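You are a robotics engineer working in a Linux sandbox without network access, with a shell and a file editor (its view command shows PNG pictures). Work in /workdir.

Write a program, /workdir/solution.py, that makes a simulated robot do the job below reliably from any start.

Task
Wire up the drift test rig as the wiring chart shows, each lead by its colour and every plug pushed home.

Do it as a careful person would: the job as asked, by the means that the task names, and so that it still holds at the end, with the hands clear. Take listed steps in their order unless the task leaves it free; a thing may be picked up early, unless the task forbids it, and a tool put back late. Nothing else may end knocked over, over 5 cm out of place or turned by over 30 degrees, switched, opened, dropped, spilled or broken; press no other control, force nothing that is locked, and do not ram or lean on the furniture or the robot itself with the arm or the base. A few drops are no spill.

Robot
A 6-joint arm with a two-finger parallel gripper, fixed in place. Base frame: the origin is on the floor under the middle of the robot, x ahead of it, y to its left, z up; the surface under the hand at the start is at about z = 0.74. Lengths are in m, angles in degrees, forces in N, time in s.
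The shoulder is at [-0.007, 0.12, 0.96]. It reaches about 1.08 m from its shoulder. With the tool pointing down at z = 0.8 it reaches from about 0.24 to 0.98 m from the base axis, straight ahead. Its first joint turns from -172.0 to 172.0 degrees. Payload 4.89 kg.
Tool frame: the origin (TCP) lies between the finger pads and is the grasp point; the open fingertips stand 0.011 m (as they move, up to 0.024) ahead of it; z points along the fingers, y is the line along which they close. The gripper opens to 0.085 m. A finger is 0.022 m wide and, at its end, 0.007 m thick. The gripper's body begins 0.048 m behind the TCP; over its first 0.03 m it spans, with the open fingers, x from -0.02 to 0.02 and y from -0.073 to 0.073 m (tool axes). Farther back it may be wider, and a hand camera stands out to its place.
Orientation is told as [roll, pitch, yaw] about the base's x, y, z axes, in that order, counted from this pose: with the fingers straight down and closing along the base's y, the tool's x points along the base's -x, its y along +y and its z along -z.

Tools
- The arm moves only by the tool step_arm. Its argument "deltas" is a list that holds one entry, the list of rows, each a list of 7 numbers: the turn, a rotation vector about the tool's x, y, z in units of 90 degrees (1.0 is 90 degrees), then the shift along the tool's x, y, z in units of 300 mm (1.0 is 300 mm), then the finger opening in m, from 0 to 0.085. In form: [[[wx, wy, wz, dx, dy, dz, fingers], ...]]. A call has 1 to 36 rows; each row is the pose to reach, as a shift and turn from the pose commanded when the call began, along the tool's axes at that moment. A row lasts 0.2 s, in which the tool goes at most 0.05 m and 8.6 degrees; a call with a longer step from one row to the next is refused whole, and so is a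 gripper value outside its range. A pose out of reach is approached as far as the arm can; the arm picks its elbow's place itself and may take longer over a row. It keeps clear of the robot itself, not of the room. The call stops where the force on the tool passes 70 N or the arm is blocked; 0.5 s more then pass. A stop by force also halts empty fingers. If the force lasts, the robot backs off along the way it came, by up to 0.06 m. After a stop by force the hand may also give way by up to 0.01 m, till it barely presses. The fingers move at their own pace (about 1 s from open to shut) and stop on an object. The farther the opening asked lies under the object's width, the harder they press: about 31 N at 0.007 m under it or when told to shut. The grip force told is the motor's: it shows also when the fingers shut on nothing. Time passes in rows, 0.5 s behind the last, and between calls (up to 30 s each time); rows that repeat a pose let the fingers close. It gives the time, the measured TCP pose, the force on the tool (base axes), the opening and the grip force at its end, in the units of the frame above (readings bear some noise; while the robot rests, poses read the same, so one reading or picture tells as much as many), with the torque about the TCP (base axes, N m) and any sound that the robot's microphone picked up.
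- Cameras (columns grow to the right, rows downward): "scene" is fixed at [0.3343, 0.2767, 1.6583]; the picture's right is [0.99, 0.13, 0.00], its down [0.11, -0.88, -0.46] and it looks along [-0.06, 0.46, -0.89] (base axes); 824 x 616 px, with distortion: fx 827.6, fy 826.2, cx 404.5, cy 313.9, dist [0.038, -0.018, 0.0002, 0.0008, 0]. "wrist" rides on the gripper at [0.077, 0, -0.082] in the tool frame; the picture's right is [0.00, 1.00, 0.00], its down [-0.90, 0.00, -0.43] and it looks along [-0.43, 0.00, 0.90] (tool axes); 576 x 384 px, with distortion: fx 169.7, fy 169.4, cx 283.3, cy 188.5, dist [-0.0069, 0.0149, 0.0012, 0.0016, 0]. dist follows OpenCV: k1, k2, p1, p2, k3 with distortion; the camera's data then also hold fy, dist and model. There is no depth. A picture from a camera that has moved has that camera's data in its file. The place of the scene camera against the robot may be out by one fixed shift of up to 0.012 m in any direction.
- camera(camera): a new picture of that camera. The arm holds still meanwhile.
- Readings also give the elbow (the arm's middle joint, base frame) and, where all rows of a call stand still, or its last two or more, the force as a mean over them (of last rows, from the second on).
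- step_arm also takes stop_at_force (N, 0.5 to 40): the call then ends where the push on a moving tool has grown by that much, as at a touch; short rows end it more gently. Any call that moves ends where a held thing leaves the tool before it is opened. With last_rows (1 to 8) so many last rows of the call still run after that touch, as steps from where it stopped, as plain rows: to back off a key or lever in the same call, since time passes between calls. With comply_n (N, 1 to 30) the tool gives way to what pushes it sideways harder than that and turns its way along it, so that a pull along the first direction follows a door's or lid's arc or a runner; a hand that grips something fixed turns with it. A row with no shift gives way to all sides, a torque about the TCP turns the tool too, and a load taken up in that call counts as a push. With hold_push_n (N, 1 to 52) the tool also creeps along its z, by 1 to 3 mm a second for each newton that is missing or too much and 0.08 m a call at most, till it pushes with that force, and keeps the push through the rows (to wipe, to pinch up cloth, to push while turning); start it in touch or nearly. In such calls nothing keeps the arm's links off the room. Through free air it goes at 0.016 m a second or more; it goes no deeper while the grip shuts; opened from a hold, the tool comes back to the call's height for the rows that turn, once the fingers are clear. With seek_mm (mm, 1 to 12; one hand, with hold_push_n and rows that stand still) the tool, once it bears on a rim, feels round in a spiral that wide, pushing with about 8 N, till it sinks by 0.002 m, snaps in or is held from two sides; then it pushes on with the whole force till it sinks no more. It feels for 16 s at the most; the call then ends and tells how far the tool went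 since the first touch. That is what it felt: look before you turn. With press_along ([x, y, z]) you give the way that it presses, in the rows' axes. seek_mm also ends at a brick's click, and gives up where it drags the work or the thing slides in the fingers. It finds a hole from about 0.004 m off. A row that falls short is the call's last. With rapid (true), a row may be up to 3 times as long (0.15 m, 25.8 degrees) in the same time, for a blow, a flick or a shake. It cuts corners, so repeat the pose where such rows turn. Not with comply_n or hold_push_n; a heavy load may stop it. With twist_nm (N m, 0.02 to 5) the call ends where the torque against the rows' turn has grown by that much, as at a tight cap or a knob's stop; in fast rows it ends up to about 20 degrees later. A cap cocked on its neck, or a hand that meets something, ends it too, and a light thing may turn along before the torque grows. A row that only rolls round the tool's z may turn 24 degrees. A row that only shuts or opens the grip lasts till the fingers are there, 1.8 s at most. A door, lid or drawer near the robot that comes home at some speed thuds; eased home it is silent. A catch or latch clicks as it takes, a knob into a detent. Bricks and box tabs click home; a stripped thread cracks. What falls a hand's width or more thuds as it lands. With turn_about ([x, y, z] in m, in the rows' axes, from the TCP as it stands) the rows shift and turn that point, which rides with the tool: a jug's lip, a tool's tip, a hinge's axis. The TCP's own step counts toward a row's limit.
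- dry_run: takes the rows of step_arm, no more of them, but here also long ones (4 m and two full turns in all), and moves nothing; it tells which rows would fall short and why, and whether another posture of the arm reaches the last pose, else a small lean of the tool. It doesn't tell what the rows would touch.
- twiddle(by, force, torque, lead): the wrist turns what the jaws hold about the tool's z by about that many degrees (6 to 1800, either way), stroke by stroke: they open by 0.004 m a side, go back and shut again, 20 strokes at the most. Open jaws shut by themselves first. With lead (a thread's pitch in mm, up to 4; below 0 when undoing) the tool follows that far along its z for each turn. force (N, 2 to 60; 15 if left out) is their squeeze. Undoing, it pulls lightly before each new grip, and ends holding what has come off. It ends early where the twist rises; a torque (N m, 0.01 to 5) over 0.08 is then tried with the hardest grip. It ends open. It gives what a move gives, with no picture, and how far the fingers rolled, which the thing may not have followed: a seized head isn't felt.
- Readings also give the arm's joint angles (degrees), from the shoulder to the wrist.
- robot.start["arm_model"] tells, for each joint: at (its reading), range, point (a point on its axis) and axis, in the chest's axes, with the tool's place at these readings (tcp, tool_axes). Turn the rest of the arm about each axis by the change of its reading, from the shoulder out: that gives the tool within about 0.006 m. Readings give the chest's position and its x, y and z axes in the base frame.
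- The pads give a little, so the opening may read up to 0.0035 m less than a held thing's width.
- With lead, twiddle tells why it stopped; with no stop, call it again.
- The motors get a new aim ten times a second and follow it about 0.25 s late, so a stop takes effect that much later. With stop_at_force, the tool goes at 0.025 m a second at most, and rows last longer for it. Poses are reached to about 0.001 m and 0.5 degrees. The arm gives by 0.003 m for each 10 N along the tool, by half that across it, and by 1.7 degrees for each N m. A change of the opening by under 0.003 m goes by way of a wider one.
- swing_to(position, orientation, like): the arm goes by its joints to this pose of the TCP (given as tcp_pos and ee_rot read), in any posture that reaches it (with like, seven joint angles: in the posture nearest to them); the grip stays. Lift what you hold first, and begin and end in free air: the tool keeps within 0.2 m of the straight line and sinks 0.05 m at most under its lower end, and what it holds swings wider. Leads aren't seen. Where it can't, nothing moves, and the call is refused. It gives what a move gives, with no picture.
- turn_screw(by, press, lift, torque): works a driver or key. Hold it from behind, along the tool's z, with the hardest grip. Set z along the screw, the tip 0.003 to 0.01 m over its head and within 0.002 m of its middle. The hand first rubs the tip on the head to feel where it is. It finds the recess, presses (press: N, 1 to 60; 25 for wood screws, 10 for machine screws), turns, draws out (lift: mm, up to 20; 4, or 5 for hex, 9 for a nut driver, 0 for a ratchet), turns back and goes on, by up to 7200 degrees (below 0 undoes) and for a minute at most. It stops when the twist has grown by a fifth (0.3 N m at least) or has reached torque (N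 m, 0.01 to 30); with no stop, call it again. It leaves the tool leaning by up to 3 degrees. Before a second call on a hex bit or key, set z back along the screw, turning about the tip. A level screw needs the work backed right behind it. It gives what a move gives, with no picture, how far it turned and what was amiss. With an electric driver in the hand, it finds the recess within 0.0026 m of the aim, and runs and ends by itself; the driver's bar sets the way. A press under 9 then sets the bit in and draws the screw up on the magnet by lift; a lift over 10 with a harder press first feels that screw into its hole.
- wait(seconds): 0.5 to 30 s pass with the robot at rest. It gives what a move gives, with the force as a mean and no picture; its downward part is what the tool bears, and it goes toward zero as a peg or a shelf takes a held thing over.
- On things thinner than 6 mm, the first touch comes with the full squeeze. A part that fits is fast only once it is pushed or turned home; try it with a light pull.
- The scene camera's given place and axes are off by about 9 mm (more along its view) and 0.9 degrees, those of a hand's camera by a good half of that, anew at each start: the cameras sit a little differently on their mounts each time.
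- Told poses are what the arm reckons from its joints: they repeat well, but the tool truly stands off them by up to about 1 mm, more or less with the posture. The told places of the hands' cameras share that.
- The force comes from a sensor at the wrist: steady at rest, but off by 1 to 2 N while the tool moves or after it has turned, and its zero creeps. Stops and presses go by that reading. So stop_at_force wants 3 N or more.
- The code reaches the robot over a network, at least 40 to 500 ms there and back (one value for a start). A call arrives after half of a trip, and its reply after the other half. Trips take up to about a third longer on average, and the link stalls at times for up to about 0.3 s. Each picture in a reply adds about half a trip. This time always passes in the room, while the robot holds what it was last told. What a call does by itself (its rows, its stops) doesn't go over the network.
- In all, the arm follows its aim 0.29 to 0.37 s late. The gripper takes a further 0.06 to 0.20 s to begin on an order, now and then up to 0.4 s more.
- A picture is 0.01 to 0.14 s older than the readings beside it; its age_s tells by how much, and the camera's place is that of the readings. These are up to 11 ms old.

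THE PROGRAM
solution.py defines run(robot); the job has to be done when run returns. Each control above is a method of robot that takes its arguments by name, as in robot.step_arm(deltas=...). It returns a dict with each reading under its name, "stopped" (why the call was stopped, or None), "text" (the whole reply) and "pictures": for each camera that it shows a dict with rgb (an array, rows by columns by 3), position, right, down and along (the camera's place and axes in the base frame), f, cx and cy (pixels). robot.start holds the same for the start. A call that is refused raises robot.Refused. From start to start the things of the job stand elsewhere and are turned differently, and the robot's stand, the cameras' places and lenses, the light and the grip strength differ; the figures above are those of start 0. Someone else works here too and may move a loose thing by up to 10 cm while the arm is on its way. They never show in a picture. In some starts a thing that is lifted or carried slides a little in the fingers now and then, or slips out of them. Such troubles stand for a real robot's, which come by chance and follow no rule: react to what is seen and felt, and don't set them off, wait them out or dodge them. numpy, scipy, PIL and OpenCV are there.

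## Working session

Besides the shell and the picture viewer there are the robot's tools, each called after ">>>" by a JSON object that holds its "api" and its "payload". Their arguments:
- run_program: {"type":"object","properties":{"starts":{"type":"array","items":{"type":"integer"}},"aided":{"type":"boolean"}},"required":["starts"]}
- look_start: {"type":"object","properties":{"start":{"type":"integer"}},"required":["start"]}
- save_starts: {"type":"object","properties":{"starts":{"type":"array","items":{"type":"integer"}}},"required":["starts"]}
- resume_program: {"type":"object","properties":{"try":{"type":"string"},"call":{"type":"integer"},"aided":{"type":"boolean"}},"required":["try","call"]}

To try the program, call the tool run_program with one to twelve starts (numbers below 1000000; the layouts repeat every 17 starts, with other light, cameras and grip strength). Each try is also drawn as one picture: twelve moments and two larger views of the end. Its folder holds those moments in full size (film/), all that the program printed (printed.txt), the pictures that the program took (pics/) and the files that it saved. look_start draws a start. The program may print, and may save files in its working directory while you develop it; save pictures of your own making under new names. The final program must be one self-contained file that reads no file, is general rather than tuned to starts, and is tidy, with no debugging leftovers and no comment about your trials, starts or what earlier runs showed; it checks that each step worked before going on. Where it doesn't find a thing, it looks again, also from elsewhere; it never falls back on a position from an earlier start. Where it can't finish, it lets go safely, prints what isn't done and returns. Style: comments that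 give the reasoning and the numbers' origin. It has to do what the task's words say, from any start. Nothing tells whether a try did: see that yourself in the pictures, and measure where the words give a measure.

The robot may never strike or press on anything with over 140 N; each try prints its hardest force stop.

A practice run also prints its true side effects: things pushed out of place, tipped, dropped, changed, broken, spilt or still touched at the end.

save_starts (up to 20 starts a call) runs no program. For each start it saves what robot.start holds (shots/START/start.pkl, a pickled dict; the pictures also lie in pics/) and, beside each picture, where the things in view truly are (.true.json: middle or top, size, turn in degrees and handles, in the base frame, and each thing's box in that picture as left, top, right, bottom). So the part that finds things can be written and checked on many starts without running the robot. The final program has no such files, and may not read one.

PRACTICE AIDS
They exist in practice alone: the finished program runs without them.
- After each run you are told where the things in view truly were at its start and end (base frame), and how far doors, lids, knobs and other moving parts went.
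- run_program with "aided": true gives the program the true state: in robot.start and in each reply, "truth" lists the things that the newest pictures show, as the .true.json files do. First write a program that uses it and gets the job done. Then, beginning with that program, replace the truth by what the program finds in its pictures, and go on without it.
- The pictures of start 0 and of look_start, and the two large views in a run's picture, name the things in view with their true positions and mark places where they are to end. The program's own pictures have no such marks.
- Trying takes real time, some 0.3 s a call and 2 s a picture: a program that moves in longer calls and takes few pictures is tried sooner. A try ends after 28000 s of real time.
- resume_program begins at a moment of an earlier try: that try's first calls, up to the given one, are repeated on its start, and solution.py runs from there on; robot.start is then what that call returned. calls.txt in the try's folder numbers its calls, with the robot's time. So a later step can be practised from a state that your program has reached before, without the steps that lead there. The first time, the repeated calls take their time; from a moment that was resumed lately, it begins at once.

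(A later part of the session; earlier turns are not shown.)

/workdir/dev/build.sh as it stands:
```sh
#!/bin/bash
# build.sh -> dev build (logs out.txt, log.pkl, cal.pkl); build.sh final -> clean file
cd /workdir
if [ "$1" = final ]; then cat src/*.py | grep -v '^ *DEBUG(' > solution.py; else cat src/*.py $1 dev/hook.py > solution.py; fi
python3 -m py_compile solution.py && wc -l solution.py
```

```bash
cd /workdir && sed -n 1,290p src/f_job.py
```

```text
# ---------------------------------------------------------------------------------------------
# The job

HIGH = 0.21    # at this height the tool clears the leads' arches, and a dangling plug the bench
HOVER = 0.013  # a pin is moved about this high over the devices, in case it has slid down a little
BENCH = (-0.31, -0.5, 0.006), (0.1, 0.18, 0.11)   # the box in which plugs are looked for
# Plugs score 0.6 to 0.9, half hidden ones about 0.45, cables and shadows mostly under 0.35.
SURE, LIKELY = 0.5, 0.35
# Rounded edges and blur against its device make a seated plug seem to stand so high, +- 0.3 mm.
SEEMING_GAPS = (0.0019, 0.0013, 0.0013, 0.0013, 0.0015, 0.0008, 0.0021, 0.0008)
STIFFNESS = 10 / 0.003   # N/m along the tool, from the robot's description
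ROUNDS = 32    # eight plugs, and three more goes for each
# Where the pin's tip is felt for, in mm from where it should be: a hole takes it from 2 mm off.
# The pads fix a plug sideways but let it turn between them, so most steps go along x.
PROBES = ((0, 0), (2.7, 0), (-2.7, 0), (5.4, 0), (-5.4, 0),
          (1.3, -2.3), (1.3, 2.3), (-1.3, -2.3), (-1.3, 2.3))

# A held plug: its colour, its pin's tip in the tool frame, its slant, the fingers' opening on it,
# and to which side along the tool's y (1 or -1) the lead's other plug lay.
Held = namedtuple("Held", "colour tip slant width side")


class Job:
    def __init__(self, robot):
        self.robot = robot
        self.arm = Arm(robot)
        self.open_hand = hand_points(OPEN)
        self.mount, self.white = np.zeros(6), np.ones(3)
        self.chart = None
        self.wiring = []     # the colour that the chart gives each socket
        self.home = set()    # the sockets whose plugs are home
        self.loose = {colour: [] for colour in COLOURS}   # the other plugs, as last seen
        self.troubles = dict.fromkeys(COLOURS, 0)         # failed goes since a lead's last success
        self.failed = []     # the grips of all failed goes
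        self.pushes = [0] * len(SOCKETS)   # how often a plug was pushed home in each socket
        self.held = None

    # Moving and looking

    def picture(self, camera):
        return self.robot.camera(camera=camera)["pictures"][camera]

    def sight(self):
        return Sight(self.picture("wrist"), self.mount, self.arm, self.white)

    def check_hold(self):
        """From a plug's body, the fingers close by a third or more onto its relief or cable."""
        if self.held and self.arm.width < 0.7 * self.held.width:
            colour, self.held = self.held.colour, None
            raise Trouble(f"the {colour} plug has left the fingers")

    def move(self, *way, **options):
        """A move through free air, which has to arrive."""
        stopped = self.arm.go(*way, **options)
        self.check_hold()
        if stopped:
            raise Trouble(f"the arm did not arrive: {stopped}")

    def is_free(self, place, axes):
        """Whether the open hand has 12 mm of room, also from the leads lying or standing about."""
        points = place + self.open_hand[0] @ axes.T
        return (clearance(self.open_hand, place, axes, self.chart) > 0.012
                and points[:, 2].min() > 0.03 and box_distance(points, ARCHES).min() > 0)

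    def high_way(self, place, axes):
        """Up, round and over to above a pose. The wrist turns well inside the bench's edges."""
        def aloft(point):
            return np.array([-0.11, np.clip(point[1], -0.26, -0.02), max(HIGH, point[2])])

        now, axes_now = self.arm.place, self.arm.axes
        twist = self.arm.joints(place, axes)[6]
        return [(np.r_[now[:2], max(now[2], 0.1)], axes_now),
                (aloft(now), self.arm.eased(aloft(now), axes_now, self.arm.last_joint)),
                (aloft(place), self.arm.eased(aloft(place), axes, twist))]

    def travel(self, place, axes):
        """Bring the open hand to a free pose: straight where that is free, else over the top."""
        way = [(place, axes)]
        turns_round = abs(self.arm.joints(place, axes)[6] - self.arm.last_joint) > 60
        if turns_round or not all(self.is_free(*row) for row in self.arm.rows(way, 0.02, 7.0)):
            way = self.high_way(place, axes) + way
        self.move(*way, grip=OPEN)

    def look_from(self, eyes, lean):
        """Sights from these places of the camera, beginning at the nearer end of the list."""
        axes = attitude(0, 0, lean)
        places = [np.array(eye) - axes @ CAMERA_AT for eye in eyes]
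        if np.linalg.norm(places[-1] - self.arm.place) < np.linalg.norm(places[0] - self.arm.place):
            places.reverse()
        sights = []
        for place in places:
            self.travel(place, axes)
            sights.append(self.sight())
        return sights

    def look_at_bench(self, aside=0.0):
        return self.look_from([(-0.17, aside - 0.3, 0.24), (-0.12, aside - 0.2, 0.27),
                               (-0.18, aside - 0.12, 0.24), (-0.15, aside - 0.02, 0.24)], 5)

    def look_at_sockets(self, sockets):
        left, right = SOCKETS[min(sockets), 1] + 0.05, SOCKETS[max(sockets), 1] - 0.06
        return self.look_from([(-0.185, left, 0.12), (-0.165, (left + right) / 2, 0.17),
                               (-0.185, right, 0.12)], -30)

    # Getting to know the place

    def spot_rig(self):
        """Rough poses of the rig: from the first pictures, then from places round about."""
        for picture in self.robot.start["pictures"].values():
            yield match_rig(View(picture))
        ahead = np.degrees(np.arctan2(*self.robot.start["tcp_pos"][1::-1]))
        for aside in (15, -20, 45):
            self.arm.origin, self.arm.frame = BENCH_Z * Z, turn(Z, ahead + aside)
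            self.move((np.array([0.55, 0.0, 0.33]), attitude(0, 0, -15)), grip=OPEN)
            for camera in ("wrist", "scene"):
                yield match_rig(View(self.picture(camera)))

    def find_rig(self):
        """Set the arm's frame to the rig's, and find the wrist camera's mount and colour cast."""
        def picture_from(eye, yaw, lean):
            axes = attitude(yaw, 0, lean)
            self.move((eye - axes @ CAMERA_AT, axes), grip=OPEN)
            return self.picture("wrist")

        for score, origin, yaw in self.spot_rig():
            if score < 0.5:
                continue
            self.arm.origin, self.arm.frame = origin, turn(Z, yaw)
            pictures = [picture_from((-0.14, -0.155, 0.31), 0, 0)]
            score, origin, yaw = match_rig(View(pictures[0]))
            if score < 0.6:
                continue
            self.arm.origin, self.arm.frame = origin, turn(Z, yaw)
            # Views with the wrist turned both ways tell a shift of the camera from one of the rig.
            pictures += [picture_from(*pose) for pose in (
                ((-0.15, -0.25, 0.15), 0, -30), ((-0.15, -0.06, 0.15), 0, -30),
                ((-0.05, -0.155, 0.24), 80, 0), ((-0.04, -0.2, 0.19), 150, 40))]
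            origin, yaw, mount, agreeing = fit_rig(pictures, origin, yaw)
            if sum(agreeing) >= 24 and min(agreeing) >= 3:
                break
        else:
            raise Trouble("the rig and its sockets can't be made out")
        self.arm.origin, self.arm.frame, self.mount = origin, turn(Z, yaw), mount
        view = View(pictures[0], mount, origin, self.arm.frame)
        logger = grid((-0.012, 0.008), np.arange(-0.2, -0.08, 0.005), [TOP]).reshape(-1, 3)
        white = np.nanmedian(view.sample(view.rgb, logger), axis=0) / RIG_PAINT[1][4]
        self.white = white / white.mean()
        DEBUG(self, origin, yaw, agreeing)

    def read_wiring(self):
        """Read the chart. A reading counts if it gives each lead just two terminals."""
        axes = attitude(160, 0, 60)
        for eye in ((-0.07, -0.04, 0.3), (-0.05, -0.1, 0.31), (-0.12, 0.0, 0.33)):
            self.move((eye - axes @ CAMERA_AT, axes))
            origin, yaw, colours = read_chart(self.sight(), self.white)
            if all(colours.count(colour) == 2 for colour in COLOURS):
                self.chart, self.wiring = (origin, yaw), colours
                for colour in COLOURS:
                    ends = " and ".join(SOCKET_NAMES[socket] for socket in self.sockets(colour))
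                    print(f"chart: {colour} joins {ends}")
                return
        raise Trouble("the chart can't be read")

    # Telling how the leads stand

    def sockets(self, colour):
        return [socket for socket, wanted in enumerate(self.wiring) if wanted == colour]

    def empty(self, colour):
        return [socket for socket in self.sockets(colour) if socket not in self.home]

    def is_begun(self, colour):
        return len(self.empty(colour)) == 1

    def socket_of(self, plug):
        """The socket of its colour that a plug stands in, or None."""
        for socket in self.sockets(plug.colour):
            off = plug.middle - SOCKETS[socket]
            if (np.hypot(off[0], off[1]) < 0.006 and plug.axes[2, 2] < -0.85
                    and off[2] < HALF_LENGTH + PIN[plug.colour] - 0.002):
                return socket
        return None

    def confirm(self, sights, sockets):
        """Keep only those plugs as home whose bodies are seen down on the device."""
        for socket in self.home.intersection(sockets):
            gap = seating_gap(sights, self.wiring[socket], socket)
            DEBUG("gap", socket, gap)
            # A doubt of 1 mm is worth one more push, but not an endless row of them.
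            if gap is None or gap > SEEMING_GAPS[socket] + 0.001 * min(self.pushes[socket], 2):
                self.home.discard(socket)
                print(f"the {self.wiring[socket]} plug is not seen home in {SOCKET_NAMES[socket]}")

    def is_done(self):
        """Whether all plugs have gone home and a last look still shows them there."""
        for sockets in (range(0, 4), range(4, 8)):
            if len(self.home) == len(SOCKETS):
                self.confirm(self.look_at_sockets(sockets), sockets)
        return len(self.home) == len(SOCKETS)

    def loose_plugs(self, sights, colour, low, high, least_score):
        """Those of a lead's plugs within a box that aren't home."""
        seated = SOCKETS[sorted(self.home)] + HALF_LENGTH * Z
        plugs = [plug for plug in find_plugs(sights, colour, low, high)
                 if np.all(np.linalg.norm(seated - plug.middle, axis=1) > 0.011)]
        DEBUG("plugs", plugs)
        return [plug for plug in plugs[:len(self.empty(colour))] if plug.score > least_score]

    def lying_about(self):
        return [plug for colour in filter(self.empty, COLOURS) for plug in self.loose[colour]]

    def grips_on(self, sights, plugs, most_twist=360):
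        grips = []
        for plug in plugs:
            pins = [pin_points(other) for other in self.lying_about()
                    if np.linalg.norm(other.middle - plug.middle) > 0.011]
            clutter = np.concatenate([clutter_near(sights, plug)] + pins)
            grips.append(plan_grip(self.arm, plug, clutter, self.chart, self.failed, most_twist))
        DEBUG("grips", grips)
        return [grip for grip in grips if grip]

    def reluctance(self, sights, plug):
        """What speaks against taking this plug next, on the scale of a grip's cost."""
        # A lead on the rig is in the others' way; one under another would drag that along.
        # A pin that lies across the black cable doesn't show, so black waits a little too.
        on_rig = self.is_begun(plug.colour) or ramp(outskirts(plug)[:, 0].max(), -0.05, -0.02)
        return (40 * buried(sights, plug, self.loose[plug.colour]) - 22 * on_rig
                + 4 * (plug.colour == "black") + 4 * self.troubles[plug.colour]
                + 8 * ramp(plug.score, SURE + 0.1, SURE))

    def best_grip(self, sights, colours, least_score):
        """The grip to go on with among those leads, or None."""
        found = {colour: self.loose_plugs(sights, colour, *BENCH, least_score)
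                 for colour in colours}
        self.loose.update(found)
        ranked = []
        for colour, plugs in found.items():
            standing = [plug for plug in plugs if self.socket_of(plug) is not None]
            for grip in self.grips_on(sights, standing or plugs):
                ranked.append((grip.cost + self.reluctance(sights, grip.plug), grip))
        DEBUG("ranked", [(grip.plug.colour, round(float(rank), 1)) for rank, grip in ranked])
        return min(ranked, key=lambda pair: pair[0])[1] if ranked else None

    def next_grip(self):
        """A begun lead is finished first. What isn't found from one side is sought from others."""
        for colour in filter(self.is_begun, COLOURS):
            if self.troubles[colour] % 3 < 2:   # after two failures, other views get a turn
                sights = self.look_at_sockets(self.sockets(colour))
                self.confirm(sights, self.sockets(colour))
                if grip := self.best_grip(sights, [colour], SURE):
                    return grip
        for least_score in (SURE, LIKELY):
            for look, where in ((self.look_at_bench, 0.0), (self.look_at_sockets, range(0, 4)),
                                (self.look_at_sockets, range(4, 8)), (self.look_at_bench, -0.07)):
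                if grip := self.best_grip(look(where), filter(self.empty, COLOURS), least_score):
                    return grip
        return None

    # Picking up and putting down

    def look_closely(self, grip):
        """Find the plug anew from three places near it, with the hand turned as it will grip."""
        twist = self.arm.joints(grip.place, grip.axes)[6]
        across = unit(grip.axes[:, 1] * (1, 1, 0))
        sights = []
        for aside in (0.08, -0.08, 0.0):
            # Back along the fingers, and so that they don't hide the plug from the camera.
            place = grip.place + grip.axes @ (-0.02, 0.0, -0.05) + aside * across
            for _ in range(40):
                axes = self.arm.eased(place, grip.axes, twist)
                if self.is_free(place, axes):
                    break
                place = place + 0.005 * unit(np.array([-0.25, -0.155, HIGH]) - place)
            self.travel(place, axes)
            sights.append(self.sight())
        colour, middle = grip.plug.colour, grip.plug.middle
        plugs = self.loose_plugs(sights, colour, middle - 0.012, middle + 0.013, LIKELY)
        plugs.sort(key=lambda plug: np.linalg.norm(plug.middle - middle))
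        grips = self.grips_on(sights, plugs[:1], most_twist=60)
        if not grips:
            raise Trouble(f"from near by, no {colour} plug can be gripped where one was seen")
        return grips[0]

    def pick(self, grip):
        plug, ahead = grip.plug, grip.axes[:, 2]
        self.arm.fingers(grip.opening)
        self.move((grip.place - 0.025 * ahead, grip.axes), step=0.02)
        self.arm.go((grip.place, grip.axes), step=0.004, stop_at_force=5)
        if (grip.place - self.arm.place) @ ahead > 0.0025:
            raise Trouble(f"the fingers met something beside the {plug.colour} plug")
```

```bash
cd /workdir && sed -n 290,540p src/f_job.py
```

```text
            raise Trouble(f"the fingers met something beside the {plug.colour} plug")
        if self.arm.reading["stopped"]:
            self.arm.shift(-0.001 * ahead)
        self.arm.fingers(0.0)
        # A plug's flats read 12 mm, its edges 17 and a squeezed cable 2.
        if not (0.001 if grip.makeshift else 0.01) < self.arm.width < 0.014:
            raise Trouble(f"the fingers shut to {self.arm.width} m at the {plug.colour} plug")
        # The pads centre the plug and turn it into the plane between them. Touching down shows
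        # that it then sticks out a good mm farther than it was seen to.
        pin = unit(plug.axes[:, 2] @ self.arm.axes * (1, 0, 1))
        middle = (plug.middle - self.arm.place) @ self.arm.axes * (1, 0, 1) + 0.0007 * (pin + Z)
        side = np.sign(sum((other.middle - plug.middle) @ grip.axes[:, 1]
                           for other in self.loose[plug.colour]))
        self.held = Held(plug.colour, middle + (HALF_LENGTH + PIN[plug.colour]) * pin,
                         np.degrees(np.arctan2(pin[0], pin[2])), self.arm.width, side)
        self.arm.sounds = ""
        DEBUG("held", self.held)

    def let_go(self):
        """Open just enough to spare the neighbours, and draw back until no lead can be hooked."""
        self.held = None
        self.arm.fingers(AJAR)
        axes = self.arm.axes
        for back in (0.06, 0.08, 0.1, 0.12):
            place = self.arm.place - back * axes[:, 2]
            fingertips = place + PAD_CORNER[2] * axes[:, 2]
            if (box_distance(fingertips[None], ARCHES).min() > 0
                    or clearance(hand_points(AJAR), place, axes, self.chart) < 0.02):
                break
        self.arm.go((place, axes), step=0.015)
        self.arm.grip = OPEN   # they open fully with the next move

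    def tip(self):
        return self.arm.place + self.arm.axes @ self.held.tip

    def pin_down(self, tip):
        """The pose that has the held pin's tip at a point, pointing down as far as it can."""
        axes = attitude(0, 0, -min(self.held.slant, MOST_LEAN + 2))
        return np.array(tip) - axes @ self.held.tip, axes

    def lift_to_front(self):
        """Bring a plug that is near the rig to before the devices, clear of their tops."""
        x, y, z = self.tip()
        self.move((self.arm.place + 0.008 * Z, self.arm.axes),
                  self.pin_down((min(x, -0.04), y, max(z, TOP) + 0.012)), step=0.015, turn_step=5)

    def free_lane(self):
        """The y at which a lead can lie farthest from the others that are still loose."""
        lanes = np.arange(-0.26, 0.03, 0.02)
        taken = [y for plug in self.lying_about() if plug.colour != self.held.colour
                 for y in outskirts(plug)[:, 1]]
        return max(lanes, key=lambda lane: abs(np.r_[taken, -0.36, WALL] - lane).min())

    def put_down(self):
        """Leave the held plug as such plugs lie or stand by themselves, to be picked up anew."""
        colour = self.held.colour
        if self.tip()[0] > -0.03 or self.is_begun(colour):
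            self.lift_to_front()
        if self.is_begun(colour):
            place, axes = self.pin_down((-0.04, SOCKETS[self.sockets(colour), 1].mean(), 0.002))
            while clearance(hand_points(AJAR), place, axes, self.chart) < 0.002:
                place = place + 0.001 * (Z - X)
            self.move((np.r_[place[:2], self.arm.place[2]], axes), step=0.015)
        else:
            axes = attitude(160, 0, min(90 - self.held.slant, MOST_LEAN))
            place = (-0.06, self.free_lane(), HALF_WIDTH + 0.002) - axes @ self.held.tip
            self.move(*self.high_way(place, axes))
            # The other plug lands first; coming down slantwise keeps this one off it.
            self.move((place + 0.05 * Z + 0.03 * self.held.side * axes[:, 1], axes), step=0.015)
        self.arm.go((place, axes), step=0.004, stop_at_force=4)
        self.let_go()

    # Plugging in

    def carry(self, socket):
        """Bring the pin over the socket from the front, so that the lead stays before the rig."""
        over = SOCKETS[socket] + HOVER * Z
        if self.is_begun(self.held.colour):
            self.lift_to_front()
            self.move(self.pin_down(over - 0.04 * X), self.pin_down(over), step=0.015)
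        else:
            # The other plug hangs 58 mm lower: it has to clear the leads on the bench, yet be
            # below the devices' tops when it gets to them.
            before = self.pin_down(SOCKETS[socket] + (-0.065, 0, 0.034))
            self.move(*self.high_way(*before))
            self.move(before, step=0.025)
            self.move(self.pin_down(SOCKETS[socket] + (-0.035, 0, 0.022)), self.pin_down(over),
                      step=0.012)

    def check_colour(self):
        """Look between the pads: a shaded plug may have been taken for the black one."""
        sight = self.sight()
        body = self.tip() + np.outer(PIN[self.held.colour] + np.arange(0.004, 0.02, 0.002), Z)
        votes = {colour: np.nanmean(likeness(sight.sample(sight.rgb, body) / self.white, colour))
                 for colour in COLOURS}
        DEBUG("colour", votes)
        votes["black"] = min(votes["black"], 0.2)   # in the fingers' shade all colours are dark
        if max(votes, key=votes.get) != self.held.colour:
            raise Trouble(f"what the fingers hold doesn't look {self.held.colour}")

    def press(self, by, force):
        """Go down slowly, until the push has grown by that force at the most."""
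        self.arm.shift(-by * Z, step=0.0012, stop_at_force=force, rest=1)
        DEBUG("press", self.tip() - (0, 0, TOP), self.arm.force)
        self.check_hold()

    def has_snapped(self):
        """A socket's spring is heard to take the pin 2 mm before it is home."""
        return "snap" in self.arm.sounds

    def depth(self):
        return TOP - self.tip()[2]

    def unload(self):
        for _ in range(4):
            if self.arm.force[2] > 2.5:
                self.arm.shift((self.arm.force[2] / STIFFNESS + 0.0005) * Z, rest=1)

    def is_caught(self):
        """Whether the pin is in a hole: only then is it held from both sides when unloaded."""
        self.unload()
        pushes = []
        for by in (0.002, -0.004, 0.002):
            self.arm.shift(by * Y, step=0.002, rest=2)
            pushes.append(self.arm.force)
        DEBUG("caught", pushes)
        # What is left of the load could give as much again by friction.
        return pushes[1][1] - pushes[0][1] > 3.0 + max(pushes[0][2] + pushes[1][2], 0)

    def push_home(self):
        """Push until the plug bears 25 N: it slides at 9, or up to twice that if held askew."""
        for _ in range(4):
            to_go = max(PIN[self.held.colour] - self.depth(), 0)
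            self.press(to_go + (33 - self.arm.force[2]) / STIFFNESS, 36)
            if self.arm.force[2] > 25:
                break

    def withdraw(self):
        self.move((self.arm.place + (max(self.depth(), 0) + 0.008) * Z, self.arm.axes), step=0.002)

    def seat(self, socket):
        """Push a pin that has sunk in until it has snapped and is home, or else draw it out."""
        self.push_home()
        for _ in range(2):
            if self.has_snapped() or not self.is_caught():
                break
            # A plug held askew by 5 degrees jams half way. Let loose, it stands straight.
            self.arm.fingers(NARROW)
            self.arm.go(self.pin_down(np.r_[SOCKETS[socket, :2], self.tip()[2]]))
            self.arm.fingers(0.0)
            self.push_home()
        if not self.has_snapped():
            self.withdraw()
            raise Trouble(f"the {self.held.colour} plug does not snap into {SOCKET_NAMES[socket]}")

    def find_hole(self, socket):
        """Feel round where the hole should be, until the pin has sunk in."""
        gripped, slid = self.held, 0.0
        for x, y in PROBES:
            # A tip that is off along x has mostly swung there, by about 1.5 degrees for each mm.
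            off = (x / 1000, y / 1000, -slid) @ self.arm.axes
            self.held = gripped._replace(tip=gripped.tip + off, slant=gripped.slant - 1.5 * x)
            self.move(self.pin_down(SOCKETS[socket] + HOVER * Z), step=0.005)
            self.arm.go(self.pin_down(SOCKETS[socket] + 0.003 * Z), step=0.003, stop_at_force=5,
                        rest=1)
            DEBUG("hover", self.tip() - SOCKETS[socket], self.arm.force)
            # The arm gives, so of 15 mm the tip goes some 11 into a hole, but only 3 to the top.
            before = self.depth()
            self.press(0.015, 14)
            if self.has_snapped() or self.depth() - before > 0.007:
                return
            self.unload()
            slid += max(-self.depth(), 0)
            self.withdraw()
        raise Trouble(f"the {gripped.colour} plug does not find the hole of {SOCKET_NAMES[socket]}")

    def plug_in(self, grip):
        colour, socket = grip.plug.colour, self.socket_of(grip.plug)
        self.pick(grip)
        if grip.makeshift:
            raise Trouble(f"the {colour} plug lies badly and has to be laid down anew")
        if socket is not None:
            # It stood in its socket already; if it was past the snap, the depth has to tell.
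            self.push_home()
            if self.depth() < PIN[colour] - 0.002:
                self.seat(socket)
        else:
            # The lead's U has to open toward its other socket; the tool's y will point left.
            socket = self.empty(colour)[-1 if self.held.side > 0 else 0]
            self.carry(socket)
            self.check_colour()
            self.find_hole(socket)
            self.seat(socket)
        print(f"the {colour} plug is home in {SOCKET_NAMES[socket]}")
        self.home.add(socket)
        self.pushes[socket] += 1
        self.troubles[colour] = 0
        self.unload()
        self.let_go()

    # The whole

    def free_hand(self):
        if self.held:
            self.put_down()
        elif self.arm.grip < OPEN:
            self.let_go()

    def work(self):
        self.find_rig()
        self.read_wiring()
        for _ in range(ROUNDS):
            grip = None
            try:
                self.free_hand()
                if self.is_done():
                    return
                grip = self.next_grip()
                if grip is None:
                    print("no loose plug can be seen and gripped from any side")
                    return
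                self.plug_in(self.look_closely(grip))
            except Trouble as trouble:
                print(f"trying again: {trouble}")
                if grip:
                    self.troubles[grip.plug.colour] += 1
                    self.failed.append(grip)

    def stand_clear(self):
        """Leave nothing in the fingers, and the hand well above the leads."""
        try:
            self.free_hand()
        finally:
            if self.held:
                self.let_go()
        if self.chart:
            self.travel(np.array([-0.14, -0.2, HIGH]), attitude(0, 0, -20))


def run(robot):
    job = Job(robot)
    for step in (job.work, job.stand_clear):
        try:
            step()
        except (Trouble, robot.Refused) as trouble:
            print(f"can't go on: {trouble}")
    missing = [name for socket, name in enumerate(SOCKET_NAMES) if socket not in job.home]
    print(f"not done: no plug is home in {', '.join(missing)}" if missing
          else "done: all eight plugs are home, as the chart shows")
```

```bash
cd /workdir && dev/build.sh && cat dev/hook.py && cat dev/sum.sh dev/brief.sh
```

```text
1376 solution.py

import pickle as _pk, builtins as _bi, time as _tm, sys as _sys
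_out=open('out.txt','w')
def print(*a): _bi.print(*a,file=_out,flush=True)
np.set_printoptions(precision=4,suppress=True,linewidth=200)
class _Proxy:
    def __init__(s,r): s._r=r; s.log=[]; s.n=0; s.last=r.start; s.pics=0
    def __getattr__(s,k):
        f=getattr(s._r,k)
        if k in('start','Refused'): return f
        def g(**kw):
            o=f(**kw); s.n+=1
            fr=_sys._getframe(1); names=[]
            while fr and fr.f_code.co_name!='run' and len(names)<6: names.append(fr.f_code.co_name); fr=fr.f_back
            tag='<'.join(n for n in names if n not in('go','shift','<listcomp>','picture','view'))
            if k=='camera':
                c=kw['camera']; s.log.append(dict(tag=tag[:30],cam=c,pic=o['pictures'][c],n=s.n,truth=o.get('truth'),o={a:b for a,b in s.last.items() if a not in('pictures','truth')}))
                print(f'   . #{s.n} pic {len(s.log)-1} {c} {tag}')
            else:
                s.last=o
                odd={a:b for a,b in o.items() if a not in ['stopped','text','time_s','tcp_pos','ee_rot','contact_force','wrist_torque','gripper_width','finger_force','joint angles','elbow',"joints allow a turn about the tool's z of",'chest position','chest axes','truth','pictures','mean force'] and not a.startswith('stopped')}
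                print(f"   {'!' if odd or o['stopped'] else '.'} #{s.n} t={o['time_s']} {tag}",o['tcp_pos'],o['ee_rot'],'F',o['contact_force'],'w',o['gripper_width'],o['finger_force'],'q7',o['joint angles'][6],(o['stopped'] or '')[:70],odd or '')
            return o
        return g
_run=run
def run(robot):
    p=_Proxy(robot); t=_tm.time()
    try: _run(p)
    finally:
        print('real',round(_tm.time()-t),'cpu',round(_tm.process_time())); _pk.dump(p.log,open('log.pkl','wb'))
_job=[None]
def _fmt(x):
    if isinstance(x,list): return '['+'; '.join(map(_fmt,x))+']'
    if isinstance(x,Plug): return f"{x.colour} {x.score:.2f} {(x.middle*1000).round(1)} d{x.axes[:,2].round(2)} f{x.axes[:,0].round(2)}"
    if isinstance(x,Grip): return f"cost {x.cost:.1f} {x.makeshift*'MAKESHIFT '}at {((x.place-x.plug.middle)@x.plug.axes[:,2]*1000):.0f} op {x.opening} att {attitude_angles(x.axes).round(0)}"
    return str(x)
def DEBUG(*a):
    if isinstance(a[0],Job):
        _job[0]=a[0]; _pk.dump((a[1],a[2],a[0].mount,a[0].white),open('cal.pkl','wb')); print('  > cal',*a[1:],a[0].mount); return
    if callable(a[0]): a[0](*a[1:]); return
    j=_job[0]; extra=''
    if a[0] in('held','hover','press') and j.arm.reading.get('truth') and j.held:
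        T=[((t['centre']-j.arm.origin)@j.arm.frame,t['tilt']) for t in j.arm.reading['truth'] if t['name']==j.held.colour+' plug']
        s=np.radians(j.held.slant); c=j.arm.place+j.arm.axes@(j.held.tip-np.array([np.sin(s),0,np.cos(s)])*(PIN[j.held.colour]+0.033)/2)
        if T: t=min(T,key=lambda t:np.linalg.norm(t[0]-c)); extra=f"true-belief {((t[0]-c)*1000).round(1)} tilt {t[1]}"
    print('  >',*map(_fmt,a),extra)
#!/bin/bash
# short account of runs
for d in /workdir/runs/$1; do echo "== $(basename $d)"; grep -v '^   \.\|^  > \(plugs\|grips\|press\|seating\|buried\|held\|ranked\|colour\|cal\|gap . 0.00[012]\)\|^chart' $d/out.txt | grep -v "{'heard': 'snap'}\|! .*press<find_hole" | sed -E "s/the (.*) plug is home in /OK \1 /; s/  > hover .*tilt / hov/; s/  > hover .*/ hov/; s/  > caught.*/ hovC/; s/  > gap (.) (......).*/gap\1=\2/; s/(stick|trigger) jig //; s/power supply/PS/; s/logger/L/; s/^   ! (#[0-9]+) t=[0-9.]+ (step<)?([a-z_]+<[a-z_]+)[^ ]* .* F (\[[^]]*\]) w ([0-9.]+) .* q7 [-0-9.]+ (stopped in row [0-9]+: )?/  ! \1 \3 F\4 w\5 /; s/the force on the tool changed by.*aske/guard/" | cut -c1-${2:-140} | awk '/^(OK| hov|gap)/{printf "%s; ",$0; n=1; next}{if(n)print ""; n=0; print}'; done
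#!/bin/bash
grep -v '^   \.\|> press\|> seating\|> colour\|> gap\|> ranked\|press<find_hole' /workdir/runs/$1/out.txt | sed -E 's/ f\[[^]]*\]//g; s/np.float64//g; s/  +/ /g; s/; [a-z]+ 0\.[0-3][0-9] \[[^]]*\] d\[[^]]*\]//g' | cut -c1-${2:-150}
```

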